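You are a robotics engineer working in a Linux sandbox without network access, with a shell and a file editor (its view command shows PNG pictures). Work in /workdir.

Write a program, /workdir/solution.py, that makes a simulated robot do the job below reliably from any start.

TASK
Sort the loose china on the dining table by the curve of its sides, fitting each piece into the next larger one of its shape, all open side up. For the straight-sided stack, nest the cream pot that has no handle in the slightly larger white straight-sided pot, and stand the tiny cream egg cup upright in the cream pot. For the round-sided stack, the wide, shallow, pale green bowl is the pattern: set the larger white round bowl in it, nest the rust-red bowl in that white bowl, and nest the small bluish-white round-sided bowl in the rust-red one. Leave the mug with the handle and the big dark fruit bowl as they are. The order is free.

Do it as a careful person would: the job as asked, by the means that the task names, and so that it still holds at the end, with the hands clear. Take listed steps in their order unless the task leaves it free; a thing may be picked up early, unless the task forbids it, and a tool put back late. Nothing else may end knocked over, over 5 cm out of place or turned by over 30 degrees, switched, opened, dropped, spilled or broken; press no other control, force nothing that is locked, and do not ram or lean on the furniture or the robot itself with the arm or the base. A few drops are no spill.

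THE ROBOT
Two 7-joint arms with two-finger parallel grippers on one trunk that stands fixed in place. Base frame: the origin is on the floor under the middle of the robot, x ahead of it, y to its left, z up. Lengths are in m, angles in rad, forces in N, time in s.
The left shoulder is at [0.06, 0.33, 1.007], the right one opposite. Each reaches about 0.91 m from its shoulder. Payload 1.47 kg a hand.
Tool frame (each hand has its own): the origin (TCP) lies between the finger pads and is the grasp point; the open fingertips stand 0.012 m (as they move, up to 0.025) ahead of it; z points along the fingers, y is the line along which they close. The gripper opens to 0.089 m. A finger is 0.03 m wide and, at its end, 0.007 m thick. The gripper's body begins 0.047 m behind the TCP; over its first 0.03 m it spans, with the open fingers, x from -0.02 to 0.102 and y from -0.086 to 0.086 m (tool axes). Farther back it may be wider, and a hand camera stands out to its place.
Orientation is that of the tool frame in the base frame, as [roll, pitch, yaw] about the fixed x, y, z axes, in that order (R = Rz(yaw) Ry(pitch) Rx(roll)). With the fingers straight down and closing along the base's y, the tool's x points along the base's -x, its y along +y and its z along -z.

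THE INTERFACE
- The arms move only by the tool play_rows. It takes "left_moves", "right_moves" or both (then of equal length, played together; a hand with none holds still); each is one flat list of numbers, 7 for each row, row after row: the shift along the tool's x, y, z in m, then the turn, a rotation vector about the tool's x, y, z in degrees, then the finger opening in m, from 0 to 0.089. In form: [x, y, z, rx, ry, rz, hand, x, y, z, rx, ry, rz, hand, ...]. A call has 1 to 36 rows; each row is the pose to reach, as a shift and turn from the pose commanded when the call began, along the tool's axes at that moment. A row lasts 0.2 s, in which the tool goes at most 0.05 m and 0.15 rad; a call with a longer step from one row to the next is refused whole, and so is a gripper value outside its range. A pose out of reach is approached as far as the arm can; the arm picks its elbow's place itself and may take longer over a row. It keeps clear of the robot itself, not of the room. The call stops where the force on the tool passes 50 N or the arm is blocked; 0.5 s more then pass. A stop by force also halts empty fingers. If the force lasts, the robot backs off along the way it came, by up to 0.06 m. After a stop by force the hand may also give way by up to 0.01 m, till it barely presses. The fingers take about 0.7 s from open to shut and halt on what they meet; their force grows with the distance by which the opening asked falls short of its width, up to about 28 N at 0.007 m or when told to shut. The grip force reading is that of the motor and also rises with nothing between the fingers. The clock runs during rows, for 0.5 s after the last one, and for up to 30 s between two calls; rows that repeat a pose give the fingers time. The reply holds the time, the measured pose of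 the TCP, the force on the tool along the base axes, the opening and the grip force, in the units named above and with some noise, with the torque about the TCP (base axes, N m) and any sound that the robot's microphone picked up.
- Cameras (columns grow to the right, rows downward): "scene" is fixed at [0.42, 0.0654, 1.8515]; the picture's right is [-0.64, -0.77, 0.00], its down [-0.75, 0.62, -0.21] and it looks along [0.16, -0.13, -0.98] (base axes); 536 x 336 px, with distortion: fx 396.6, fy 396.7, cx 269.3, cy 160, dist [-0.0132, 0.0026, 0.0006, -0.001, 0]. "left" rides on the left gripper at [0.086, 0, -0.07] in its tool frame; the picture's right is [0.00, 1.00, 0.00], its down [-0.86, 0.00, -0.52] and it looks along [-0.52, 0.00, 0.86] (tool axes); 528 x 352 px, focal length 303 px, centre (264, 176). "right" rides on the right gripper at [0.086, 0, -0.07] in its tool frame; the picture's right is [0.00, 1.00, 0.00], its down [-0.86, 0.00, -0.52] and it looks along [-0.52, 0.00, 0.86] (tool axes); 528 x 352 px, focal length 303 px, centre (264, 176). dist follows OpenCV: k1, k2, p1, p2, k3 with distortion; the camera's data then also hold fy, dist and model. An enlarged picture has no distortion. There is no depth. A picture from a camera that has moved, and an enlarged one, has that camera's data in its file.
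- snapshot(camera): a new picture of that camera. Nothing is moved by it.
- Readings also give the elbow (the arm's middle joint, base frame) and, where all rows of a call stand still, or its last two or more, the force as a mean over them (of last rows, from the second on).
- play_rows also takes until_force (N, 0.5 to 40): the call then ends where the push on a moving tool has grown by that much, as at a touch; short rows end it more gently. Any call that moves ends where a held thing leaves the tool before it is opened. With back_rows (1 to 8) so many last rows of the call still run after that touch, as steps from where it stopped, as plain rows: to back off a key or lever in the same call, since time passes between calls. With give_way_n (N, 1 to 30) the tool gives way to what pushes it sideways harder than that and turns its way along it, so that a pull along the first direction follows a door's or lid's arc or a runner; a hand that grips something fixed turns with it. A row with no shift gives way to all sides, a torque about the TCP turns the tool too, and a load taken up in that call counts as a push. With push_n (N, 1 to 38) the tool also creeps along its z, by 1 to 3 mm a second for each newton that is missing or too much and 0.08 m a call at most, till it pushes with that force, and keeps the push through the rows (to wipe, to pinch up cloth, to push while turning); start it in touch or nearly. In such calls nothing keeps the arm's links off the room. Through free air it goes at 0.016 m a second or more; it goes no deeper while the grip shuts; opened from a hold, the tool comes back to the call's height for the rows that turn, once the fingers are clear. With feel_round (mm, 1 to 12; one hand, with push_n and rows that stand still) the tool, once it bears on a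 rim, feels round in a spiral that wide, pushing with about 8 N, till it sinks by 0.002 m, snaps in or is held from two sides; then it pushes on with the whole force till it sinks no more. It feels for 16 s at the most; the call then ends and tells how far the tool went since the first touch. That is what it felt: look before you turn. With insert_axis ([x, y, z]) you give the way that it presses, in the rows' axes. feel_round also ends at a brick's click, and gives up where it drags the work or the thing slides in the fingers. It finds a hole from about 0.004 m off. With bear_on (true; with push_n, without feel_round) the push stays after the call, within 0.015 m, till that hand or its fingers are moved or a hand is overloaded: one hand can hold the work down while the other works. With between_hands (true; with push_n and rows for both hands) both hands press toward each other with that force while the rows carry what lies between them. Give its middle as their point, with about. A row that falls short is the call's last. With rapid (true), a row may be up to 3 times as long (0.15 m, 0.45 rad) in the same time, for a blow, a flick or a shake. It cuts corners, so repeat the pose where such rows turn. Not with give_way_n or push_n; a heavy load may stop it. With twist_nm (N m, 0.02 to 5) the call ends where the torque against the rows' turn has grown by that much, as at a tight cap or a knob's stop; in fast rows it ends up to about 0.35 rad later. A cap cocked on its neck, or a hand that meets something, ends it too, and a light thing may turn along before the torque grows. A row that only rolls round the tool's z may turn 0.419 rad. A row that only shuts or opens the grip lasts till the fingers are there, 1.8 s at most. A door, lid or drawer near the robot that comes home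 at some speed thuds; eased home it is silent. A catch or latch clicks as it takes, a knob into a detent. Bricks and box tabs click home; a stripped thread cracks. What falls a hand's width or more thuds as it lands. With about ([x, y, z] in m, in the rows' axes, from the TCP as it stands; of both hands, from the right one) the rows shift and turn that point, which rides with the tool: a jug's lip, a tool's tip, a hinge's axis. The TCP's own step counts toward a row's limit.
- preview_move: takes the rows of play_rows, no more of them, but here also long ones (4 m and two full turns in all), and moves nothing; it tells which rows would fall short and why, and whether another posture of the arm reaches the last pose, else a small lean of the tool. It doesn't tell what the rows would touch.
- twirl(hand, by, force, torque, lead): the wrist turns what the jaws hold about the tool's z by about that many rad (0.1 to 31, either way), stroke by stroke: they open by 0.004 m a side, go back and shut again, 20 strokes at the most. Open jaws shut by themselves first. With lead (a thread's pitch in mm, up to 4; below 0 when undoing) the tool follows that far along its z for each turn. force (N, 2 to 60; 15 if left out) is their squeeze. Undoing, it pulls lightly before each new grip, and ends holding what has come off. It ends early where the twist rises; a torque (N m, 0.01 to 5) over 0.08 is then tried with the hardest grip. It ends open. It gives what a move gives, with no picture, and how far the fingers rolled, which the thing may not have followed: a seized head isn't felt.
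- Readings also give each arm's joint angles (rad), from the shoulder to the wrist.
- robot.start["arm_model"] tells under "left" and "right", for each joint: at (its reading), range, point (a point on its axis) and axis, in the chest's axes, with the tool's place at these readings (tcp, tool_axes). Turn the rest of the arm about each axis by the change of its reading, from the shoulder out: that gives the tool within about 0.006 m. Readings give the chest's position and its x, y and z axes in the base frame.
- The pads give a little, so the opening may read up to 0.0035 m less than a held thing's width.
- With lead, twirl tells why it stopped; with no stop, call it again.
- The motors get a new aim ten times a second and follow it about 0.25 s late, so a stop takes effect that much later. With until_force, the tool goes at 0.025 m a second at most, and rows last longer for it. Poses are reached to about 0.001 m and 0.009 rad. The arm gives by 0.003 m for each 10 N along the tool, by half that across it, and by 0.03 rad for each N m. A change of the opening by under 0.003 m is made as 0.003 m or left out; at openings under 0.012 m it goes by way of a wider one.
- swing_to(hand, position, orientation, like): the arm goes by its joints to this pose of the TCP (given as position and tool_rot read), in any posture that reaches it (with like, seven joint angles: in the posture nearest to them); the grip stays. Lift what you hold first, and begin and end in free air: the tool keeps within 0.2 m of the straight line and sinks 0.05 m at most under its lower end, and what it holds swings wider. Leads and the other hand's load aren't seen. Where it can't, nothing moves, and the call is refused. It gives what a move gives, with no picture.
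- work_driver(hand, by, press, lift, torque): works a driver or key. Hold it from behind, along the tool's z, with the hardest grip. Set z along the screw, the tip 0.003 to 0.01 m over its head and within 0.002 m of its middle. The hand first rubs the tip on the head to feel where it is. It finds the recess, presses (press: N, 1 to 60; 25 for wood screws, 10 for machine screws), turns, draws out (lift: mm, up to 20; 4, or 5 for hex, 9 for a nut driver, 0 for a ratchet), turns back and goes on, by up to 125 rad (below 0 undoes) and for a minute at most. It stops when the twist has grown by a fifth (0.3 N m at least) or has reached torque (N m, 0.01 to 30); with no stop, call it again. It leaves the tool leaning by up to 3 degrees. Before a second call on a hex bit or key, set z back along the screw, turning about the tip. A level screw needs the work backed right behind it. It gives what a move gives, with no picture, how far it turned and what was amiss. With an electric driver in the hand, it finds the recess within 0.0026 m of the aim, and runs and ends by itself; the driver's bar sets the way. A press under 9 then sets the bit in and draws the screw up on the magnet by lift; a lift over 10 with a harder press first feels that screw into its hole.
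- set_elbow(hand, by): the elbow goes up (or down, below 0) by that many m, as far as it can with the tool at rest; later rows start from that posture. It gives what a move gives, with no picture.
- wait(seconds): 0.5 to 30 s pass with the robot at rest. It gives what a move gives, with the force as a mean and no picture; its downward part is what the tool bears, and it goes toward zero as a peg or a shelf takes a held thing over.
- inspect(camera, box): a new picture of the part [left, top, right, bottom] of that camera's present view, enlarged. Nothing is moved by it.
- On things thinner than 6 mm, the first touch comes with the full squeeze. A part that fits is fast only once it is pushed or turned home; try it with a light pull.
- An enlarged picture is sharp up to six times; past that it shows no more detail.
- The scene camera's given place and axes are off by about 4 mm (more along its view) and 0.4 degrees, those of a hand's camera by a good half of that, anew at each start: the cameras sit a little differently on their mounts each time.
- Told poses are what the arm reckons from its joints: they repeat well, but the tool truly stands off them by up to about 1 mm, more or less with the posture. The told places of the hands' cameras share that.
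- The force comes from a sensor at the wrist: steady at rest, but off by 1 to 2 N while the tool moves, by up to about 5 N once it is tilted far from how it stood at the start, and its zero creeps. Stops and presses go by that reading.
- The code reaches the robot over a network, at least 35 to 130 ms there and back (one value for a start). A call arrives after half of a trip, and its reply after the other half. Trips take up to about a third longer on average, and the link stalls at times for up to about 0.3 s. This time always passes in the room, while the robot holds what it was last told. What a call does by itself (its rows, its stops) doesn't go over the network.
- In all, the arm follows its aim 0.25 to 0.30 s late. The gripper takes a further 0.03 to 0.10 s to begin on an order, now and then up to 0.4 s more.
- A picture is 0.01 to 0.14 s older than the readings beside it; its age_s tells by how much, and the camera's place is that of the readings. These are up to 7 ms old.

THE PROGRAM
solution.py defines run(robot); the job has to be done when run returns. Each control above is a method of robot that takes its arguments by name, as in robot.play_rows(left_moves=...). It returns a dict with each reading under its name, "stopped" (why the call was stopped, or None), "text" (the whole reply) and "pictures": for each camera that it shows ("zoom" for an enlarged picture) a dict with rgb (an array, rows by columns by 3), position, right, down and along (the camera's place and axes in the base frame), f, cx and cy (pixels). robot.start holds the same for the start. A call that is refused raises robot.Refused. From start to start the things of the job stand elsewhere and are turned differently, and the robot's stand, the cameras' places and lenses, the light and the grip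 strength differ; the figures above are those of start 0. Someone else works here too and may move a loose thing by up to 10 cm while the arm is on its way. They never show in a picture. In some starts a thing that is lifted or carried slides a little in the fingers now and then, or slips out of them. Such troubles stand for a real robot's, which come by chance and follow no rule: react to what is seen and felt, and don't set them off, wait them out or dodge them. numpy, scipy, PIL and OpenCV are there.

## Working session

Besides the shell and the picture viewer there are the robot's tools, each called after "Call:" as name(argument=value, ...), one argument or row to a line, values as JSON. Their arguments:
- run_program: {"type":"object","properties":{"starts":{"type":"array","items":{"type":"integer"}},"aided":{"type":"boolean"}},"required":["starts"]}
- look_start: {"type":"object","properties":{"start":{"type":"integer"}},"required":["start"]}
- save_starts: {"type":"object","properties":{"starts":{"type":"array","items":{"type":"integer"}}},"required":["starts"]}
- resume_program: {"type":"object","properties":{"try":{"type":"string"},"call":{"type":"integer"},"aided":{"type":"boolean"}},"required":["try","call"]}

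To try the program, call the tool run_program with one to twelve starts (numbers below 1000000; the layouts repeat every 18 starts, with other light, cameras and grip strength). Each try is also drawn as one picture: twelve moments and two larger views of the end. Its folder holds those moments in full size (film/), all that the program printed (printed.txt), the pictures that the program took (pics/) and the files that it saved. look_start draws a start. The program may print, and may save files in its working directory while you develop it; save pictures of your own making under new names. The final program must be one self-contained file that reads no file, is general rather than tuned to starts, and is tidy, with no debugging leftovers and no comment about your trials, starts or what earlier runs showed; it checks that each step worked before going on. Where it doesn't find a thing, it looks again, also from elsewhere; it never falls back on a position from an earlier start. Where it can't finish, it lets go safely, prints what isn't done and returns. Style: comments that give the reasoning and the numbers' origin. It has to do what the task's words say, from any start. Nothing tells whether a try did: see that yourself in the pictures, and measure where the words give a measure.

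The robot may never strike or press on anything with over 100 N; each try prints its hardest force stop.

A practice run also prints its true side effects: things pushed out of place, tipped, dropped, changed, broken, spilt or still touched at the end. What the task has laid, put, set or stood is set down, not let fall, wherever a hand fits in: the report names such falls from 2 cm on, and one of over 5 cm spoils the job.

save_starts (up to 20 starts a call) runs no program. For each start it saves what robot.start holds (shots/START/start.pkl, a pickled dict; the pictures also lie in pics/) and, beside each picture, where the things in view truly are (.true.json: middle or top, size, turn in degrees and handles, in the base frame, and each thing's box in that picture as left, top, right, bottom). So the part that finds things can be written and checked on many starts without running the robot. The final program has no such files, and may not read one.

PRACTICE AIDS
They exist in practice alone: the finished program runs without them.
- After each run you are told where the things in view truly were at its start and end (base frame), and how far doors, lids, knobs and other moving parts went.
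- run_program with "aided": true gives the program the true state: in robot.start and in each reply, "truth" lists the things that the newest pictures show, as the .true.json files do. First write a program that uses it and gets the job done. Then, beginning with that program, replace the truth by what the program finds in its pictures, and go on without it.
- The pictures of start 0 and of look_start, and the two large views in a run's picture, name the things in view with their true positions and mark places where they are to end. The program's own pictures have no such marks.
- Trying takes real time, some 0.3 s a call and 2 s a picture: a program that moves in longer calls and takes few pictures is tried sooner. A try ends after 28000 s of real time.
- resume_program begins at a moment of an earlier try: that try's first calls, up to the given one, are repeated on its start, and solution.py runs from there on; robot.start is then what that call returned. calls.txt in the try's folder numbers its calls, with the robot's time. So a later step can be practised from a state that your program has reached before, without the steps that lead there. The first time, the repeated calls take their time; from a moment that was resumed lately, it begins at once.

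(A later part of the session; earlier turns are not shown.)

Call:
run_program(
  starts=[20,21,22,23,25,26,27,28,29,30,31,32],
  aided=true,
)

```text
start 20: the program ran to its end; ended at 350 s after 233 calls; force stops 0; side effects: none; picture: runs/018_start20/film.png
truly, at the start (base frame, m): sugar pot middle [0.536, -0.037, 0.788], turned -85.0 degrees; sugar basin1 top [0.821, -0.138, 0.765], turned 3.0 degrees; egg cup middle [0.588, 0.055, 0.784], turned 166.0 degrees; counter sugar top [0.536, -0.037, 0.765], turned -85.0 degrees; cereal bowl middle [0.63, -0.23, 0.788], turned 90.0 degrees; pasta bowl4 top [0.81, 0.11, 0.767], turned 90.0 degrees; soup bowl middle [0.605, 0.188, 0.791], turned 100.0 degrees; cereal bowl4 top [0.63, -0.23, 0.767], turned 90.0 degrees; dessert dish middle [0.817, -0.265, 0.783], turned 2.0 degrees; soup bowl3 top [0.605, 0.188, 0.767], turned 100.0 degrees
truly, at the end (base frame, m): sugar pot middle [0.819, -0.133, 0.793], turned -43.0 degrees; sugar basin1 top [0.818, -0.134, 0.765], turned 3.0 degrees; egg cup middle [0.823, -0.137, 0.794], turned 111.0 degrees; counter sugar top [0.819, -0.133, 0.77], turned -43.0 degrees; cereal bowl middle [0.8, 0.114, 0.795], turned 137.0 degrees; pasta bowl4 top [0.81, 0.11, 0.767], turned 90.0 degrees; soup bowl middle [0.8, 0.113, 0.805], turned 29.0 degrees; cereal bowl4 top [0.8, 0.114, 0.774], turned 137.0 degrees; dessert dish middle [0.8, 0.11, 0.804], turned -86.0 degrees; soup bowl3 top [0.8, 0.113, 0.781], turned 29.0 degrees; napkin middle [0.679, -0.448, 0.761], its own corners [[0.818, -0.585, 0.761], [0.808, -0.31, 0.762], [0.541, -0.311, 0.766], [0.541, -0.589, 0.761]], 99% lying open; napkin middle [0.697, 0.453, 0.761], its own corners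 [[0.867, 0.32, 0.762], [0.833, 0.6, 0.764], [0.547, 0.575, 0.761], [0.58, 0.296, 0.761]], 100% lying open
truly, parts that move: right dining table drawer slides from 0 (shut) to 605 (open) mm: 0 at the start, 0 to 0 on the way, 0 at the end
.7624, -0.158, 0.9433] F[-0.2, -0.9, -0.8] q[-0.5, 0.9, 1.0, 1.5, -1.0, 0.8, 1.3] op 0.0883 0.1 
     fit #232 egg cup at [ 0.822 -0.136  0.82 ] moved [-2.4  1.9  1.3] tilt 0.8 score 0.79 seen 1.00 err [-0.3  0.8  2.5] true tilt 0
     fit #232 white pot at [ 0.818 -0.133  0.821] moved [-4.8  2.9  1.2] tilt 0.5 score 0.73 seen 1.00 err [-0.2  0.9  1.2] true tilt 0
     fit #232 cream pot at [ 0.819 -0.133  0.823] moved [1.  0.4 3. ] tilt 0.7 score 0.80 seen 1.00 err [-0.4  0.5  2.5] true tilt 0
     fit #232 egg cup at [ 0.822 -0.136  0.82 ] moved [ 3.8 -3.2  2.1] tilt 1.3 score 0.79 seen 1.00 err [-0.3  1.4  2.1] true tilt 0
   #233 t349.5 swing r 0r p[0.3799, -0.5801, 1.0296] F[0.1, -0.5, 0.2] q[-2.3, 0.9, 2.1, 2.1, -0.7, 1.6, 0.6] op 0.0883 0.1 
robot t 349.5 calls 233 cpu 66 real 967

start 21: the program ran to its end; ended at 302 s after 210 calls; force stops 0; side effects: none; picture: runs/018_start21/film.png
truly, at the start (base frame, m): sugar pot middle [0.552, -0.004, 0.788], turned 83.0 degrees; sugar basin1 top [0.816, -0.137, 0.765], turned 24.0 degrees; egg cup middle [0.644, 0.028, 0.784], turned 156.0 degrees; counter sugar top [0.552, -0.004, 0.765], turned 83.0 degrees; cereal bowl middle [0.63, -0.23, 0.788], turned 90.0 degrees; pasta bowl4 top [0.81, 0.11, 0.767], turned 90.0 degrees; soup bowl middle [0.61, 0.21, 0.791], turned 90.0 degrees; cereal bowl4 top [0.63, -0.23, 0.767], turned 90.0 degrees; dessert dish middle [0.817, -0.304, 0.783], turned -161.0 degrees; soup bowl3 top [0.61, 0.21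, 0.767], turned 90.0 degrees
truly, at the end (base frame, m): sugar pot middle [0.813, -0.138, 0.793], turned 2.0 degrees; sugar basin1 top [0.814, -0.142, 0.765], turned 24.0 degrees; egg cup middle [0.82, -0.144, 0.794], turned 176.0 degrees; counter sugar top [0.813, -0.138, 0.77], turned 2.0 degrees; cereal bowl middle [0.801, 0.113, 0.795], turned 109.0 degrees; pasta bowl4 top [0.81, 0.11, 0.767], turned 90.0 degrees; soup bowl middle [0.802, 0.113, 0.805], turned -15.0 degrees; cereal bowl4 top [0.801, 0.113, 0.774], turned 109.0 degrees; dessert dish middle [0.803, 0.114, 0.804], turned -124.0 degrees; soup bowl3 top [0.802, 0.113, 0.781], turned -15.0 degrees; napkin middle [0.679, -0.448, 0.761], its own corners [[0.818, -0.585, 0.761], [0.808, -0.31, 0.762], [0.541, -0.311, 0.766], [0.541, -0.589, 0.761]], 99% lying open; napkin middle [0.697, 0.452, 0.761], its own corners [[0.867, 0.32, 0.762], [0.833, 0.6, 0.764], [0.547, 0.574, 0.761], [0.58, 0.296, 0.761]], 100% lying open
truly, parts that move: right dining table drawer slides from 0 (shut) to 605 (open) mm: 0 at the start, 0 to 0 on the way, 0 at the end; left dining table drawer slides from 0 (shut) to 605 (open) mm: 0 at the start, 0 to 0 on the way, 0 at the end
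.7555, -0.1543, 0.9435] F[0.4, -0.3, 1.2] q[-0.6, 1.0, 1.3, 1.5, -1.3, 0.9, -0.1] op 0.0888 0.0 
     fit #209 egg cup at [ 0.819 -0.143  0.82 ] moved [-0.6  1.5  0.8] tilt 0.6 score 0.79 seen 1.00 err [-0.4  0.8  2.1] true tilt 0
     fit #209 white pot at [ 0.814 -0.141  0.818] moved [-5.1  1.9 -1.9] tilt 0.9 score 0.70 seen 1.00 err [-0.2  0.9 -1.9] true tilt 0
     fit #209 cream pot at [ 0.812 -0.137  0.822] moved [-1.8  3.8  1.6] tilt 2.3 score 0.78 seen 1.00 err [0.4 0.5 1.1] true tilt 0
     fit #209 egg cup at [ 0.819 -0.143  0.821] moved [ 6.7 -5.6  2.8] tilt 0.6 score 0.79 seen 1.00 err [-0.8  0.8  2.8] true tilt 0
   #210 t302.5 swing r 0r p[0.3802, -0.5807, 1.0302] F[-0.2, 0.3, 0.3] q[-2.4, 0.8, 2.1, 2.1, -0.7, 1.5, 0.6] op 0.0888 0.1 
robot t 302.5 calls 210 cpu 48 real 805

start 22: the program ran to its end; ended at 346 s after 251 calls; force stops 0; side effects: none; picture: runs/018_start22/film.png
truly, at the start (base frame, m): sugar pot middle [0.587, 0.036, 0.788], turned -4.0 degrees; sugar basin1 top [0.738, 0.031, 0.765], turned -105.0 degrees; egg cup middle [0.612, 0.176, 0.784], turned 151.0 degrees; counter sugar top [0.587, 0.036, 0.765], turned -4.0 degrees; cereal bowl middle [0.572, -0.111, 0.788], turned -4.0 degrees; pasta bowl4 top [0.81, 0.21, 0.767], turned 90.0 degrees; soup bowl middle [0.578, 0.312, 0.791], turned 99.0 degrees; cereal bowl4 top [0.572, -0.111, 0.767], turned -4.0 degrees; dessert dish middle [0.851, -0.243, 0.783], turned 9.0 degrees; soup bowl3 top [0.578, 0.312, 0.767], turned 99.0 degrees; napkin middle [0.679, -0.348, 0.761], its own corners [[0.818, -0.485, 0.761], [0.808, -0.21, 0.762], [0.541, -0.211, 0.766], [0.541, -0.489, 0.761]], 99% lying open; sugar basin middle [0.738, 0.031, 0.79], turned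 -105.0 degrees
truly, at the end (base frame, m): sugar pot middle [0.733, 0.028, 0.793], turned -89.0 degrees; sugar basin1 top [0.736, 0.031, 0.765], turned -104.0 degrees; egg cup middle [0.736, 0.029, 0.794], turned 84.0 degrees; counter sugar top [0.733, 0.028, 0.77], turned -89.0 degrees; cereal bowl middle [0.794, 0.213, 0.795], turned 15.0 degrees; pasta bowl4 top [0.81, 0.21, 0.767], turned 90.0 degrees; soup bowl middle [0.794, 0.212, 0.805], turned 80.0 degrees; cereal bowl4 top [0.794, 0.213, 0.774], turned 15.0 degrees; dessert dish middle [0.79, 0.212, 0.804], turned 16.0 degrees; soup bowl3 top [0.794, 0.212, 0.781], turned 80.0 degrees; napkin middle [0.697, 0.553, 0.761], its own corners [[0.867, 0.42, 0.762], [0.833, 0.7, 0.764], [0.547, 0.675, 0.761], [0.58, 0.396, 0.761]], 100% lying open
truly, parts that move: right dining table drawer slides from 0 (shut) to 605 (open) mm: 0 at the start, 0 to 0 on the way, 0 at the end

   #249 t342.0 play_ l 18r p[0.7054, 0.052, 0.9539] F[0.3, 0.3, 0.3] q[-0.1, 0.8, 0.8, 1.2, -0.6, 1.1, 1.9] op 0.0889 0.2 
     fit #250 egg cup at [0.737 0.03  0.82 ] moved [-0.6 -0.6  1. ] tilt 0.7 score 0.78 seen 1.00 err [0.8 1.1 1.8] true tilt 0
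     fit #250 white pot at [0.737 0.032 0.82 ] moved [-0.   1.6  0.3] tilt 0.3 score 0.67 seen 1.00 err [0.8 1.1 0.3] true tilt 0
     fit #250 cream pot at [0.734 0.03  0.822] moved [-2.9 -2.5  2.5] tilt 0.6 score 0.75 seen 1.00 err [0.8 1.2 2. ] true tilt 0
     fit #250 egg cup at [0.737 0.03  0.819] moved [2.9 0.7 1.5] tilt 1.6 score 0.78 seen 1.00 err [1.1 0.6 1.5] true tilt 0
   #251 t346.1 swing l 0r p[0.3795, 0.58, 1.0296] F[0.0, 0.2, -0.1] q[-2.3, 0.9, 2.1, 2.1, -0.7, 1.6, 0.6] op 0.0889 0.1 
robot t 346.1 calls 251 cpu 55 real 889

start 23: the program ran to its end; ended at 354 s after 242 calls; force stops 0; side effects: none; picture: runs/018_start23/film.png
truly, at the start (base frame, m): sugar pot middle [0.604, -0.084, 0.788], turned 19.0 degrees; sugar basin1 top [0.743, -0.072, 0.765], turned -167.0 degrees; egg cup middle [0.59, 0.035, 0.784], turned -152.0 degrees; counter sugar top [0.604, -0.084, 0.765], turned 19.0 degrees; cereal bowl middle [0.607, -0.228, 0.788], turned -176.0 degrees; pasta bowl4 top [0.81, 0.11, 0.767], turned 90.0 degrees; soup bowl middle [0.562, 0.186, 0.791], turned 176.0 degrees; cereal bowl4 top [0.607, -0.228, 0.767], turned -176.0 degrees; dessert dish middle [0.799, -0.217, 0.783], turned 160.0 degrees; soup bowl3 top [0.562, 0.186, 0.767], turned 176.0 degrees
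truly, at the end (base frame, m): sugar pot middle [0.738, -0.07, 0.793], turned -76.0 degrees; egg cup middle [0.741, -0.071, 0.794], turned -93.0 degrees; cereal bowl middle [0.803, 0.115, 0.795], turned -131.0 degrees; pasta bowl4 top [0.81, 0.11, 0.767], turned 90.0 degrees; soup bowl middle [0.801, 0.116, 0.805], turned -116.0 degrees; cereal bowl4 top [0.803, 0.115, 0.774], turned -131.0 degrees; dessert dish middle [0.807, 0.113, 0.804], turned 166.0 degrees; soup bowl3 top [0.801, 0.116, 0.781], turned -116.0 degrees; napkin middle [0.679, -0.448, 0.761], its own corners [[0.818, -0.585, 0.761], [0.808, -0.31, 0.762], [0.541, -0.311, 0.766], [0.541, -0.589, 0.761]], 99% lying open; napkin middle [0.697, 0.452, 0.761], its own corners [[0.867, 0.32, 0.762], [0.833, 0.6, 0.764], [0.547, 0.574, 0.761], [0.58, 0.296, 0.761]], 100% lying open
truly, parts that move: right dining table drawer slides from 0 (shut) to 605 (open) mm: 0 at the start, 0 to 0 on the way, 0 at the end
[0.7036, -0.0807, 0.9554] F[0.3, 0.0, -0.2] q[-0.4, 1.1, 1.4, 1.3, -1.2, 1.3, -1.1] op 0.0887 0.1 
     fit #241 egg cup at [ 0.741 -0.072  0.82 ] moved [2.2 1.5 1.2] tilt 0.8 score 0.78 seen 1.00 err [ 0.6 -0.5  2.2] true tilt 0
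     fit #241 white pot at [ 0.743 -0.072  0.819] moved [ 1.5 -0.5 -0.8] tilt 0.3 score 0.67 seen 1.00 err [ 0.8  0.1 -0.8] true tilt 0
     fit #241 cream pot at [ 0.738 -0.07   0.822] moved [-4.3  1.7  2.2] tilt 1.3 score 0.79 seen 1.00 err [ 1.1 -0.6  1.7] true tilt 0
     fit #241 egg cup at [ 0.741 -0.071  0.82 ] moved [ 2.8 -1.2  2.1] tilt 1.3 score 0.78 seen 1.00 err [ 0.8 -0.7  2.1] true tilt 0
   #242 t353.8 swing r 0r p[0.3804, -0.5799, 1.03] F[-0.3, 0.2, 0.0] q[-2.3, 0.9, 2.1, 2.1, -0.7, 1.6, 0.6] op 0.0887 0.0 
robot t 353.8 calls 242 cpu 48 real 920

start 25: the program ran to its end; ended at 347 s after 238 calls; force stops 0; side effects: none; picture: runs/018_start25/film.png
truly, at the start (base frame, m): sugar pot middle [0.536, -0.048, 0.788], turned 92.0 degrees; sugar basin1 top [0.806, -0.127, 0.765], turned 26.0 degrees; egg cup middle [0.674, -0.084, 0.784], turned -73.0 degrees; counter sugar top [0.536, -0.048, 0.765], turned 92.0 degrees; cereal bowl middle [0.63, -0.23, 0.788], turned 90.0 degrees; pasta bowl4 top [0.81, 0.11, 0.767], turned 90.0 degrees; soup bowl middle [0.61, 0.21, 0.791], turned 90.0 degrees; cereal bowl4 top [0.63, -0.23, 0.767], turned 90.0 degrees; dessert dish middle [0.793, -0.297, 0.784], turned -80.0 degrees; soup bowl3 top [0.61, 0.21, 0.767], turned 90.0 degrees
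truly, at the end (base frame, m): sugar pot middle [0.802, -0.13, 0.793], turned 20.0 degrees; sugar basin1 top [0.804, -0.134, 0.765], turned 23.0 degrees; egg cup middle [0.805, -0.132, 0.794], turned -42.0 degrees; counter sugar top [0.802, -0.13, 0.77], turned 20.0 degrees; cereal bowl middle [0.803, 0.115, 0.795], turned 109.0 degrees; pasta bowl4 top [0.81, 0.11, 0.767], turned 90.0 degrees; soup bowl middle [0.801, 0.115, 0.805], turned -8.0 degrees; cereal bowl4 top [0.803, 0.115, 0.774], turned 109.0 degrees; dessert dish middle [0.807, 0.112, 0.804], turned -33.0 degrees; soup bowl3 top [0.801, 0.115, 0.781], turned -8.0 degrees; napkin middle [0.679, -0.448, 0.761], its own corners [[0.818, -0.585, 0.761], [0.808, -0.31, 0.762], [0.541, -0.311, 0.766], [0.541, -0.589, 0.761]], 99% lying open; napkin middle [0.697, 0.453, 0.761], its own corners [[0.867, 0.32, 0.762], [0.833, 0.6, 0.764], [0.547, 0.575, 0.761], [0.58, 0.296, 0.761]], 100% lying open
truly, parts that move: left dining table drawer slides from 0 (shut) to 605 (open) mm: 0 at the start, 0 to 0 on the way, 0 at the end
36, -0.1556, 0.9428] F[-0.1, -0.1, 0.4] q[-0.5, 0.8, 1.1, 1.6, -1.0, 0.7, 1.4] op 0.0884 0.0 
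     fit #237 egg cup at [ 0.806 -0.133  0.82 ] moved [-0.6  0.5  1.3] tilt 0.2 score 0.78 seen 1.00 err [ 0.8 -1.4  2.1] true tilt 0
     fit #237 white pot at [ 0.804 -0.135  0.821] moved [-1.4 -1.5  1.2] tilt 0.5 score 0.70 seen 1.00 err [ 0.4 -0.7  1.2] true tilt 0
     fit #237 cream pot at [ 0.803 -0.131  0.822] moved [-1.7  3.5  2.1] tilt 0.8 score 0.74 seen 1.00 err [ 1.  -1.4  1.6] true tilt 0
     fit #237 egg cup at [ 0.806 -0.133  0.82 ] moved [ 3.  -2.1  2.2] tilt 1.3 score 0.78 seen 1.00 err [ 1.1 -1.1  2.2] true tilt 0
   #238 t347.3 swing r 0r p[0.3799, -0.5803, 1.0304] F[0.1, -0.4, 0.1] q[-2.3, 0.9, 2.1, 2.1, -0.7, 1.6, 0.6] op 0.0884 0.0 
robot t 347.3 calls 238 cpu 51 real 910

start 26: the program ran to its end; ended at 281 s after 182 calls; force stops 0; side effects: none; picture: runs/018_start26/film.png
truly, at the start (base frame, m): sugar pot middle [0.645, -0.161, 0.788], turned -2.0 degrees; sugar basin1 top [0.825, -0.181, 0.765], turned -108.0 degrees; egg cup middle [0.596, -0.081, 0.784], turned 0.0 degrees; counter sugar top [0.645, -0.161, 0.765], turned -2.0 degrees; cereal bowl middle [0.63, -0.33, 0.788], turned 90.0 degrees; pasta bowl4 top [0.81, 0.01, 0.767], turned 90.0 degrees; soup bowl middle [0.573, 0.069, 0.791], turned -124.0 degrees; cereal bowl4 top [0.63, -0.33, 0.767], turned 90.0 degrees; dessert dish middle [0.801, -0.379, 0.783], turned 180.0 degrees; soup bowl3 top [0.573, 0.069, 0.767], turned -124.0 degrees
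truly, at the end (base frame, m): sugar pot middle [0.822, -0.179, 0.793], turned -59.0 degrees; sugar basin1 top [0.823, -0.183, 0.765], turned -109.0 degrees; egg cup middle [0.826, -0.181, 0.794], turned 28.0 degrees; counter sugar top [0.822, -0.179, 0.77], turned -59.0 degrees; cereal bowl middle [0.803, 0.014, 0.795], turned -155.0 degrees; pasta bowl4 top [0.81, 0.01, 0.767], turned 90.0 degrees; soup bowl middle [0.802, 0.015, 0.805], turned -9.0 degrees; cereal bowl4 top [0.803, 0.014, 0.774], turned -155.0 degrees; dessert dish middle [0.808, 0.015, 0.804], turned -114.0 degrees; soup bowl3 top [0.802, 0.015, 0.781], turned -9.0 degrees; napkin middle [0.679, -0.548, 0.761], its own corners [[0.818, -0.685, 0.761], [0.808, -0.41, 0.762], [0.541, -0.411, 0.766], [0.541, -0.689, 0.761]], 99% lying open
truly, parts that move: right dining table drawer slides from 0 (shut) to 605 (open) mm: 0 at the start, 0 to 0 on the way, 0 at the end; left dining table drawer slides from 0 (shut) to 605 (open) mm: 0 at the start, 0 to 0 on the way, 0 at the end
627, -0.2007, 0.9443] F[-0.5, -0.8, 0.1] q[-0.6, 0.8, 1.1, 1.5, -1.0, 0.8, 1.3] op 0.0888 0.1 
     fit #181 egg cup at [ 0.827 -0.182  0.82 ] moved [1.9 0.5 1.3] tilt 0.2 score 0.79 seen 1.00 err [ 0.6 -0.5  1.9] true tilt 0
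     fit #181 white pot at [ 0.823 -0.184  0.822] moved [-3.3 -2.1  1.7] tilt 0.6 score 0.74 seen 1.00 err [ 0.5 -0.3  1.7] true tilt 0
     fit #181 cream pot at [ 0.822 -0.18   0.822] moved [-1.   3.9  2.5] tilt 0.6 score 0.76 seen 1.00 err [ 0.3 -1.   2. ] true tilt 0
     fit #181 egg cup at [ 0.826 -0.182  0.82 ] moved [ 4.3 -1.9  2.3] tilt 1.3 score 0.80 seen 1.00 err [ 1.  -0.4  2.3] true tilt 0
   #182 t281.1 swing r 0r p[0.3799, -0.5814, 1.0302] F[-0.2, -0.1, -0.4] q[-2.3, 0.8, 2.1, 2.1, -0.7, 1.5, 0.6] op 0.0888 0.0 
robot t 281.1 calls 182 cpu 44 real 742

start 27: the program ran to its end; ended at 295 s after 211 calls; force stops 0; side effects: none; picture: runs/018_start27/film.png
truly, at the start (base frame, m): sugar pot middle [0.592, -0.082, 0.788], turned -116.0 degrees; sugar basin1 top [0.744, -0.079, 0.765], turned -92.0 degrees; egg cup middle [0.525, 0.019, 0.784], turned 10.0 degrees; counter sugar top [0.592, -0.082, 0.765], turned -116.0 degrees; cereal bowl middle [0.63, -0.23, 0.788], turned 90.0 degrees; pasta bowl4 top [0.81, 0.11, 0.767], turned 90.0 degrees; soup bowl middle [0.566, 0.189, 0.791], turned 2.0 degrees; cereal bowl4 top [0.63, -0.23, 0.767], turned 90.0 degrees; dessert dish middle [0.817, -0.255, 0.783], turned -37.0 degrees; soup bowl3 top [0.566, 0.189, 0.767], turned 2.0 degrees
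truly, at the end (base frame, m): sugar pot middle [0.741, -0.083, 0.793], turned -40.0 degrees; sugar basin1 top [0.738, -0.08, 0.765], turned -93.0 degrees; egg cup middle [0.74, -0.079, 0.794], turned -35.0 degrees; counter sugar top [0.741, -0.083, 0.77], turned -40.0 degrees; cereal bowl middle [0.804, 0.111, 0.795], turned 128.0 degrees; pasta bowl4 top [0.81, 0.11, 0.767], turned 90.0 degrees; soup bowl middle [0.802, 0.112, 0.805], turned -121.0 degrees; cereal bowl4 top [0.804, 0.111, 0.774], turned 128.0 degrees; dessert dish middle [0.806, 0.114, 0.804], turned -129.0 degrees; soup bowl3 top [0.802, 0.112, 0.781], turned -121.0 degrees; napkin middle [0.679, -0.448, 0.761], its own corners [[0.818, -0.585, 0.761], [0.808, -0.31, 0.762], [0.541, -0.311, 0.766], [0.541, -0.589, 0.761]], 99% lying open; napkin middle [0.697, 0.453, 0.761], its own corners [[0.867, 0.32, 0.762], [0.833, 0.6, 0.764], [0.547, 0.575, 0.761], [0.58, 0.296, 0.761]], 100% lying open
truly, parts that move: right dining table drawer slides from 0 (shut) to 605 (open) mm: 0 at the start, 0 to 0 on the way, 0 at the end
22r p[0.7037, -0.0877, 0.9554] F[0.0, 0.0, -0.1] q[-0.4, 1.1, 1.4, 1.3, -1.2, 1.3, -1.1] op 0.0888 0.1 
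     fit #210 egg cup at [ 0.74 -0.08  0.82] moved [0.8 2.1 1.1] tilt 0.4 score 0.78 seen 1.00 err [ 0.2 -1.2  2.3] true tilt 0
     fit #210 white pot at [ 0.738 -0.081  0.819] moved [-2.3 -1.4 -1. ] tilt 0.2 score 0.70 seen 1.00 err [-0.3 -1.6 -1. ] true tilt 0
     fit #210 cream pot at [ 0.74  -0.084  0.823] moved [ 2.5 -2.3  2.9] tilt 1.0 score 0.73 seen 1.00 err [-0.3 -1.   2.4] true tilt 0
     fit #210 egg cup at [ 0.74 -0.08  0.82] moved [-0.   3.6  1.6] tilt 2.1 score 0.79 seen 1.00 err [ 1.  -1.7  1.6] true tilt 0
   #211 t294.7 swing r 0r p[0.3797, -0.5808, 1.0301] F[0.2, 0.0, 0.0] q[-2.3, 0.9, 2.1, 2.1, -0.8, 1.6, 0.6] op 0.0888 0.0 
robot t 294.7 calls 211 cpu 43 real 767

start 28: the program ran to its end; ended at 342 s after 238 calls; force stops 0; side effects: none; picture: runs/018_start28/film.png
truly, at the start (base frame, m): sugar pot middle [0.578, -0.012, 0.788], turned -23.0 degrees; sugar basin1 top [0.812, -0.059, 0.765], turned 45.0 degrees; egg cup middle [0.576, 0.123, 0.784], turned 180.0 degrees; counter sugar top [0.578, -0.012, 0.765], turned -23.0 degrees; cereal bowl middle [0.555, -0.18, 0.788], turned 90.0 degrees; pasta bowl4 top [0.81, 0.16, 0.767], turned 90.0 degrees; soup bowl middle [0.596, 0.24, 0.791], turned 94.0 degrees; cereal bowl4 top [0.555, -0.18, 0.767], turned 90.0 degrees; dessert dish middle [0.795, -0.21, 0.783], turned 16.0 degrees; soup bowl3 top [0.596, 0.24, 0.767], turned 94.0 degrees; napkin middle [0.679, -0.398, 0.761], its own corners [[0.818, -0.535, 0.761], [0.808, -0.26, 0.762], [0.541, -0.261, 0.766], [0.541, -0.539, 0.761]], 99% lying open
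truly, at the end (base frame, m): sugar pot middle [0.813, -0.061, 0.793], turned -69.0 degrees; sugar basin1 top [0.813, -0.061, 0.765], turned 44.0 degrees; egg cup middle [0.815, -0.057, 0.794], turned 87.0 degrees; counter sugar top [0.813, -0.061, 0.77], turned -69.0 degrees; cereal bowl middle [0.802, 0.163, 0.795], turned 149.0 degrees; pasta bowl4 top [0.81, 0.16, 0.767], turned 90.0 degrees; soup bowl middle [0.8, 0.163, 0.805], turned 7.0 degrees; cereal bowl4 top [0.802, 0.163, 0.774], turned 149.0 degrees; dessert dish middle [0.805, 0.16, 0.804], turned 61.0 degrees; soup bowl3 top [0.8, 0.163, 0.781], turned 7.0 degrees; napkin middle [0.697, 0.503, 0.761], its own corners [[0.867, 0.37, 0.762], [0.833, 0.65, 0.764], [0.547, 0.625, 0.761], [0.58, 0.346, 0.761]], 100% lying open; napkin middle [0.679, -0.398, 0.761], its own corners [[0.818, -0.535, 0.761], [0.808, -0.26, 0.762], [0.541, -0.261, 0.766], [0.541, -0.539, 0.761]], 99% lying open
truly, parts that move: right dining table drawer slides from 0 (shut) to 605 (open) mm: 0 at the start, 0 to 0 on the way, 0 at the end
0.7506, -0.0723, 0.9423] F[1.0, -0.9, -0.8] q[-0.4, 1.0, 1.2, 1.4, -1.3, 0.9, -0.2] op 0.0888 0.0 
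     fit #237 egg cup at [ 0.816 -0.057  0.82 ] moved [ 2.2 -2.4  1.5] tilt 0.6 score 0.77 seen 1.00 err [ 1.3 -0.3  2. ] true tilt 0
     fit #237 white pot at [ 0.814 -0.061  0.819] moved [-1.8 -3.7 -0.6] tilt 0.5 score 0.72 seen 1.00 err [ 1.1  0.3 -0.6] true tilt 0
     fit #237 cream pot at [ 0.813 -0.06   0.825] moved [-0.9  0.4  4.6] tilt 0.3 score 0.78 seen 1.00 err [0.3 0.6 4.1] true tilt 0
     fit #237 egg cup at [ 0.816 -0.057  0.821] moved [2.5 3.4 2.7] tilt 2.2 score 0.77 seen 1.00 err [ 1.8 -0.1  2.7] true tilt 0
   #238 t341.9 swing r 0r p[0.3794, -0.5805, 1.0301] F[0.6, -0.3, -0.4] q[-2.3, 0.9, 2.1, 2.1, -0.7, 1.6, 0.6] op 0.0888 0.0 
robot t 341.9 calls 238 cpu 60 real 919

start 29: the program ran to its end; ended at 601 s after 391 calls; force stops 0; side effects: none; picture: runs/018_start29/film.png
truly, at the start (base frame, m): sugar pot middle [0.647, 0.037, 0.788], turned -173.0 degrees; sugar basin1 top [0.781, -0.007, 0.765], turned -155.0 degrees; egg cup middle [0.542, 0.145, 0.784], turned 148.0 degrees; counter sugar top [0.647, 0.037, 0.765], turned -173.0 degrees; cereal bowl middle [0.63, -0.13, 0.788], turned 90.0 degrees; pasta bowl4 top [0.81, 0.21, 0.767], turned 90.0 degrees; soup bowl middle [0.61, 0.31, 0.791], turned 90.0 degrees; cereal bowl4 top [0.63, -0.13, 0.767], turned 90.0 degrees; dessert dish middle [0.79, -0.14, 0.783], turned 88.0 degrees; soup bowl3 top [0.61, 0.31, 0.767], turned 90.0 degrees
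truly, at the end (base frame, m): sugar pot middle [0.778, -0.002, 0.793], turned -137.0 degrees; sugar basin1 top [0.776, -0.004, 0.765], turned -156.0 degrees; egg cup middle [0.783, -0.009, 0.794], turned 178.0 degrees; counter sugar top [0.778, -0.002, 0.77], turned -137.0 degrees; cereal bowl middle [0.79, 0.206, 0.795], turned -174.0 degrees; pasta bowl4 top [0.81, 0.21, 0.767], turned 90.0 degrees; soup bowl middle [0.788, 0.206, 0.805], turned 32.0 degrees; cereal bowl4 top [0.79, 0.206, 0.774], turned -174.0 degrees; dessert dish middle [0.786, 0.212, 0.804], turned 127.0 degrees; soup bowl3 top [0.788, 0.206, 0.781], turned 32.0 degrees; napkin middle [0.697, 0.552, 0.761], its own corners [[0.867, 0.42, 0.762], [0.833, 0.7, 0.764], [0.547, 0.674, 0.761], [0.58, 0.396, 0.761]], 100% lying open
truly, parts that move: right dining table drawer slides from 0 (shut) to 605 (open) mm: 0 at the start, 0 to 0 on the way, 0 at the end
p[0.7253, -0.0397, 0.9429] F[-0.3, 0.6, -0.5] q[-0.3, 0.8, 1.0, 1.5, -1.0, 0.8, 1.3] op 0.0884 0.0 
     fit #389 egg cup at [ 0.785 -0.009  0.82 ] moved [ 1.1 -1.2  1.6] tilt 0.3 score 0.79 seen 1.00 err [1.6 0.5 2.3] true tilt 0
     fit #389 white pot at [ 0.778 -0.004  0.821] moved [-7.   4.3  0.6] tilt 0.3 score 0.72 seen 1.00 err [ 1.4 -0.3  0.6] true tilt 0
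     fit #389 cream pot at [ 0.778 -0.003  0.824] moved [0.9 1.4 3.9] tilt 1.3 score 0.78 seen 1.00 err [ 1.1 -0.7  3.4] true tilt 0
     fit #389 egg cup at [ 0.784 -0.008  0.82 ] moved [ 5.9 -5.7  2.3] tilt 1.4 score 0.80 seen 1.00 err [2.  0.7 2.3] true tilt 0
   #390 t600.9 swing r 0r p[0.3805, -0.5801, 1.0302] F[-0.1, 0.6, -0.1] q[-2.3, 0.9, 2.1, 2.1, -0.7, 1.6, 0.6] op 0.0884 0.1 
robot t 600.9 calls 390 cpu 132 real 1481

start 30: the program ran to its end; ended at 316 s after 209 calls; force stops 0; side effects: none; picture: runs/018_start30/film.png
truly, at the start (base frame, m): sugar pot middle [0.611, -0.113, 0.788], turned 107.0 degrees; sugar basin1 top [0.794, -0.13, 0.765], turned -2.0 degrees; egg cup middle [0.706, -0.024, 0.784], turned 139.0 degrees; counter sugar top [0.611, -0.113, 0.765], turned 107.0 degrees; cereal bowl middle [0.68, -0.28, 0.788], turned 90.0 degrees; pasta bowl4 top [0.86, 0.06, 0.767], turned 90.0 degrees; soup bowl middle [0.617, 0.106, 0.791], turned -168.0 degrees; cereal bowl4 top [0.68, -0.28, 0.767], turned 90.0 degrees; dessert dish middle [0.886, -0.345, 0.783], turned -97.0 degrees; soup bowl3 top [0.617, 0.106, 0.767], turned -168.0 degrees
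truly, at the end (base frame, m): sugar pot middle [0.792, -0.138, 0.793], turned 51.0 degrees; sugar basin1 top [0.792, -0.137, 0.765], turned -4.0 degrees; egg cup middle [0.794, -0.134, 0.794], turned 82.0 degrees; counter sugar top [0.792, -0.138, 0.77], turned 51.0 degrees; cereal bowl middle [0.855, 0.059, 0.795], turned 124.0 degrees; pasta bowl4 top [0.86, 0.06, 0.767], turned 90.0 degrees; soup bowl middle [0.852, 0.058, 0.805], turned -79.0 degrees; cereal bowl4 top [0.855, 0.059, 0.774], turned 124.0 degrees; dessert dish middle [0.858, 0.061, 0.804], turned -156.0 degrees; soup bowl3 top [0.852, 0.058, 0.781], turned -79.0 degrees; napkin middle [0.729, -0.498, 0.761], its own corners [[0.868, -0.635, 0.761], [0.858, -0.36, 0.762], [0.591, -0.361, 0.766], [0.591, -0.639, 0.761]], 99% lying open
truly, parts that move: right dining table drawer slides from 0 (shut) to 605 (open) mm: 0 at the start, 0 to 0 on the way, 0 at the end; left dining table drawer slides from 0 (shut) to 605 (open) mm: 0 at the start, 0 to 0 on the way, 0 at the end
 16r p[0.7321, -0.1589, 0.9433] F[0.6, -0.8, -0.3] q[-0.6, 0.8, 1.1, 1.6, -1.0, 0.7, 1.4] op 0.0883 0.1 
     fit #208 egg cup at [ 0.794 -0.135  0.821] moved [0.6 1.9 1.3] tilt 0.8 score 0.79 seen 1.00 err [ 0.1 -0.4  2.7] true tilt 0
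     fit #208 white pot at [ 0.793 -0.137  0.82 ] moved [-1.2 -2.3  0.4] tilt 0.5 score 0.71 seen 1.00 err [1.  0.1 0.4] true tilt 0
     fit #208 cream pot at [ 0.793 -0.139  0.823] moved [-0.  -1.7  3. ] tilt 0.5 score 0.79 seen 1.00 err [ 1.1 -0.7  2.5] true tilt 0
     fit #208 egg cup at [ 0.794 -0.135  0.821] moved [1.1 4.  2.9] tilt 1.3 score 0.79 seen 1.00 err [ 0.4 -0.5  2.9] true tilt 0
   #209 t315.8 swing r 0r p[0.38, -0.5802, 1.0301] F[0.3, -0.6, 0.0] q[-2.3, 0.9, 2.1, 2.1, -0.7, 1.6, 0.6] op 0.0883 0.0 
robot t 315.8 calls 209 cpu 46 real 826

start 31: the program ran to its end; ended at 293 s after 211 calls; force stops 0; side effects: none; picture: runs/018_start31/film.png
truly, at the start (base frame, m): sugar pot middle [0.55, -0.083, 0.788], turned 53.0 degrees; sugar basin1 top [0.775, -0.169, 0.765], turned 179.0 degrees; egg cup middle [0.554, 0.044, 0.784], turned -6.0 degrees; counter sugar top [0.55, -0.083, 0.765], turned 53.0 degrees; cereal bowl middle [0.63, -0.23, 0.788], turned 90.0 degrees; pasta bowl4 top [0.81, 0.11, 0.767], turned 90.0 degrees; soup bowl middle [0.581, 0.207, 0.791], turned -173.0 degrees; cereal bowl4 top [0.63, -0.23, 0.767], turned 90.0 degrees; dessert dish middle [0.837, -0.315, 0.783], turned -50.0 degrees; soup bowl3 top [0.581, 0.207, 0.767], turned -173.0 degrees
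truly, at the end (base frame, m): sugar pot middle [0.773, -0.167, 0.793], turned 117.0 degrees; sugar basin1 top [0.775, -0.169, 0.765], turned 178.0 degrees; egg cup middle [0.776, -0.171, 0.794], turned -32.0 degrees; counter sugar top [0.773, -0.167, 0.77], turned 117.0 degrees; cereal bowl middle [0.799, 0.111, 0.795], turned 109.0 degrees; pasta bowl4 top [0.81, 0.11, 0.767], turned 90.0 degrees; soup bowl middle [0.796, 0.11, 0.805], turned 111.0 degrees; cereal bowl4 top [0.799, 0.111, 0.774], turned 109.0 degrees; dessert dish middle [0.803, 0.109, 0.804], turned -148.0 degrees; soup bowl3 top [0.796, 0.11, 0.781], turned 111.0 degrees; napkin middle [0.679, -0.448, 0.761], its own corners [[0.818, -0.585, 0.761], [0.808, -0.31, 0.762], [0.541, -0.311, 0.766], [0.541, -0.589, 0.761]], 99% lying open; napkin middle [0.697, 0.452, 0.761], its own corners [[0.867, 0.32, 0.762], [0.833, 0.6, 0.764], [0.547, 0.574, 0.761], [0.58, 0.296, 0.761]], 100% lying open
truly, parts that move: right dining table drawer slides from 0 (shut) to 605 (open) mm: 0 at the start, 0 to 0 on the way, 0 at the end
 r 21r p[0.737, -0.1726, 0.9527] F[-0.1, -0.3, 0.2] q[-0.5, 1.1, 1.4, 1.2, -1.2, 1.4, -1.1] op 0.0888 0.1 
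     fit #210 egg cup at [ 0.776 -0.17   0.82 ] moved [1.5 2.8 1.9] tilt 1.0 score 0.77 seen 1.00 err [0.2 1.3 2.2] true tilt 0
     fit #210 white pot at [ 0.775 -0.168  0.82 ] moved [-0.9  1.1 -0.4] tilt 0.3 score 0.67 seen 1.00 err [-0.1  0.4 -0.4] true tilt 0
     fit #210 cream pot at [ 0.773 -0.166  0.824] moved [-2.1  2.7  3.8] tilt 0.9 score 0.78 seen 1.00 err [0.2 0.9 3.3] true tilt 0
     fit #210 egg cup at [ 0.776 -0.169  0.821] moved [ 2.6 -3.4  3.1] tilt 1.5 score 0.77 seen 1.00 err [0.1 1.5 3.1] true tilt 0
   #211 t293.4 swing r 0r p[0.3793, -0.5802, 1.03] F[0.2, -0.5, -0.5] q[-2.3, 0.9, 2.1, 2.1, -0.7, 1.6, 0.6] op 0.0888 0.1 
robot t 293.4 calls 211 cpu 42 real 784

start 32: the program ran to its end; ended at 354 s after 263 calls; force stops 0; side effects: none; picture: runs/018_start32/film.png
truly, at the start (base frame, m): sugar pot middle [0.632, -0.05, 0.788], turned 53.0 degrees; sugar basin1 top [0.807, -0.163, 0.765], turned 40.0 degrees; egg cup middle [0.526, -0.024, 0.784], turned -63.0 degrees; counter sugar top [0.632, -0.05, 0.765], turned 53.0 degrees; cereal bowl middle [0.63, -0.28, 0.788], turned 90.0 degrees; pasta bowl4 top [0.81, 0.06, 0.767], turned 90.0 degrees; soup bowl middle [0.594, 0.148, 0.791], turned -49.0 degrees; cereal bowl4 top [0.63, -0.28, 0.767], turned 90.0 degrees; dessert dish middle [0.8, -0.305, 0.783], turned -97.0 degrees; soup bowl3 top [0.594, 0.148, 0.767], turned -49.0 degrees
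truly, at the end (base frame, m): sugar pot middle [0.802, -0.164, 0.793], turned 5.0 degrees; sugar basin1 top [0.804, -0.168, 0.765], turned 41.0 degrees; egg cup middle [0.805, -0.166, 0.794], turned -47.0 degrees; cereal bowl middle [0.801, 0.063, 0.795], turned 129.0 degrees; pasta bowl4 top [0.81, 0.06, 0.767], turned 90.0 degrees; soup bowl middle [0.8, 0.063, 0.805], turned -173.0 degrees; cereal bowl4 top [0.801, 0.063, 0.774], turned 129.0 degrees; dessert dish middle [0.8, 0.065, 0.804], turned -53.0 degrees; soup bowl3 top [0.8, 0.063, 0.781], turned -173.0 degrees; napkin middle [0.679, -0.498, 0.761], its own corners [[0.818, -0.635, 0.761], [0.808, -0.36, 0.762], [0.541, -0.361, 0.766], [0.541, -0.639, 0.761]], 99% lying open
truly, parts that move: right dining table drawer slides from 0 (shut) to 605 (open) mm: 0 at the start, 0 to 0 on the way, 0 at the end; left dining table drawer slides from 0 (shut) to 605 (open) mm: 0 at the start, 0 to 0 on the way, 0 at the end
r p[0.74, -0.1764, 0.9424] F[0.5, -0.4, 0.6] q[-0.7, 1.0, 1.3, 1.6, -1.3, 0.9, -0.1] op 0.0888 0.0 
     fit #262 egg cup at [ 0.805 -0.165  0.82 ] moved [-0.5  0.7  1.1] tilt 0.5 score 0.79 seen 1.00 err [0.3 0.4 1.7] true tilt 0
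     fit #262 white pot at [ 0.805 -0.168  0.819] moved [-0.7 -2.4 -1.1] tilt 0.4 score 0.71 seen 1.00 err [ 0.3  0.3 -1.1] true tilt 0
     fit #262 cream pot at [ 0.802 -0.164  0.823] moved [-2.7  3.6  2.6] tilt 0.3 score 0.80 seen 1.00 err [-0.3 -0.4  2.1] true tilt 0
     fit #262 egg cup at [ 0.805 -0.165  0.82 ] moved [ 3.2 -1.   2.4] tilt 1.4 score 0.79 seen 1.00 err [0.6 0.6 2.4] true tilt 0
   #263 t354.1 swing r 0r p[0.3803, -0.5798, 1.0298] F[0.6, -0.3, 0.3] q[-2.3, 0.9, 2.1, 2.1, -0.7, 1.6, 0.6] op 0.0888 0.0 
robot t 354.1 calls 263 cpu 52 real 940
```

```bash
cd /workdir/dev && python3 summ.py 018
```

```text
018_start20 | cre r fall1 | egg r fall-1 | whi l slid#99+1.1s:8 | whi l fall0 | rus l fall6 | sma r fall0 | sma l slid#209+1.0s:14 | sma l fall1
    end tilts [0, 0, 0, 0, 0, 0, 0] low #125rus0.05 #125rus0.07
     Setback: the rust-red bowl is not where it was.
     SEARCH #138 rust-red bowl at [0.625 0.103 0.82 ] moved [ 1.   1.4 -1.1] tilt 0.0 score 0.67 err [ 0.9  1.4 -1. ] true tilt 0 cpu 7
018_start21 | cre r fall2 | egg r fall0 | whi l fall0 | rus l fall5 | sma r fall0 | sma l fall0
    end tilts [0, 0, 0, 0, 0, 0, 0] low 
018_start22 | cre l fall12 | egg l | egg l fall0 | egg l fall0 | whi l fall0 | rus l fall7 | sma r fall0 | sma l fall0
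    end tilts [0, 0, 0, 0, 0, 0, 0] low #125whi0.42
     Setback: the egg cup slipped out of the fingers.
     SEARCH #174 rust-red bowl at [0.802 0.207 0.835] moved [-1.4  1.4  9.8] tilt 1.1 score 0.69 err [ 0.5 -0.6 -0.4] true tilt 0 cpu 6
018_start23 | cre r slid#27+1.3s:12 slid#29+3.0s:12 fall-1 | cre r fall11 | egg r fall0 | whi l fall0 | rus l fall4 | sma r fall0 | sma l fall1
    end tilts [0, 0, 0, 0, 0, 0, 0] low #28cre0.35 #54cre0.46 #54cre0.46 #59cre0.47
     Setback: the cream pot slides in the fingers.
018_start25 | cre r fall2 | egg r fall0 | whi l fall0 | rus l fall3 | sma r slid#157+1.1s:8 fall-2 | sma r fall0 | sma l fall5
    end tilts [0, 0, 0, 0, 0, 0, 0] low #158sma0.41
     Setback: the small bluish-white bowl slides in the fingers.
018_start26 | cre r slid#27+4.8s:7 fall0 | egg r fall-1 | whi r fall0 | rus l fall0 | sma r fall1
    end tilts [0, 0, 0, 0, 0, 0, 0] low 
018_start27 | cre r fall6 | egg r fall0 | whi l fall0 | rus l fall4 | sma r fall-1 | sma l fall0
    end tilts [0, 0, 0, 0, 0, 0, 0] low 
018_start28 | cre r fall0 | egg r fall-1 | whi l fall-1 | rus l slid#129+1.2s:7 fall-1 | rus l fall6 | sma r fall0 | sma l fall1
    end tilts [0, 0, 0, 0, 0, 0, 0] low #130rus0.31
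     Setback: the rust-red bowl slides in the fingers.
018_start29 | cre r fall5 | egg r fall0 | whi l fall0 | rus l fall4 | sma r fall0 | sma l fall1 | rus l fall1
    end tilts [0, 0, 0, 0, 0, 0, 0] low #22cre0.08 #22cre0.09 #122whi0.46 #159rus0.18 #256pal0.31 #292pal0.29 #341whi0.14 #382pal0.24
     Setback: the cream pot is not where it was.
     SEARCH #171 rust-red bowl at [0.791 0.207 0.834] moved [ 0.  -2.3  9.2] tilt 0.9 score 0.67 err [ 0.7  1.8 -1.3] true tilt 0 cpu 6
     Setback: row 1 steps farther than a row can; nothing moved.
     SEARCH #253 small bluish-white bowl at [0.79  0.225 0.828] moved [-2.  -4.5 19.6] tilt 1.4 score 0.76 err [-0.1  0.4  0.6] true tilt 0 cpu 6
     Setback: the rust-red bowl is not in its place any more.
     SEARCH #267 rust-red bowl at [0.795 0.22  0.828] moved [ 4.1 -3.6 -8.5] tilt 0.0 score 0.64 err [ 3.5 -1.3 -8. ] true tilt 0 cpu 7
     SEARCH #281 small bluish-white bowl at [0.79  0.226 0.827] moved [-0.4  0.6 19.5] tilt 0.7 score 0.79 err [0.2 0.7 0.5] true tilt 0 cpu 6
     Setback: the rust-red bowl is not in its place any more.
     SEARCH #303 rust-red bowl at [0.793 0.219 0.834] moved [ 3.5  0.4 -1.1] tilt 4.0 score 0.64 err [ 0.9 -0.4 -1.5] true tilt 0 cpu 6
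     Setback: a finger met something at the rust-red bowl.
     SEARCH #325 rust-red bowl at [0.794 0.218 0.833] moved [ 0.4 -0.9 -0.4] tilt 2.3 score 0.66 err [ 1.2 -0.7 -2. ] true tilt 0 cpu 6
     SEARCH #357 rust-red bowl at [0.79  0.207 0.833] moved [ 5.1  0.7 -2. ] tilt 1.9 score 0.67 err [ 0.7  1.1 -2.5] true tilt 0 cpu 7
     SEARCH #371 small bluish-white bowl at [0.786 0.213 0.827] moved [-1.7 -5.3 19.3] tilt 0.8 score 0.79 err [0.5 0.9 0.3] true tilt 0 cpu 6
018_start30 | cre r fall3 | egg r fall0 | whi l fall-1 | rus l fall8 | sma r fall0 | sma l fall0
    end tilts [0, 0, 0, 0, 0, 0, 0] low 
018_start31 | cre r fall12 | egg r fall0 | whi l fall0 | rus l fall7 | sma r fall0 | sma l fall2
    end tilts [0, 0, 0, 0, 0, 0, 0] low 
018_start32 | cre r fall2 | egg r SLIP#59 +3.4s tcpz 0.840 -> tilt 0 [0.76, 0.808] | egg r SLIP#86 +3.2s tcpz 0.840 -> tilt 0 [0.76, 0.808] | egg r fall0 | whi l fall0 | rus l fall3 | sma r fall0 | sma l fall-1
    end tilts [0, 0, 0, 0, 0, 0, 0] low 
     Setback: the right arm was stopped in row 8 (right hand): the held thing left the tool; the commanded pose is now the measured one.
     Setback: the right arm was stopped in row 6 (right hand): the held thing left the tool; the commanded pose is now the measured one.
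```

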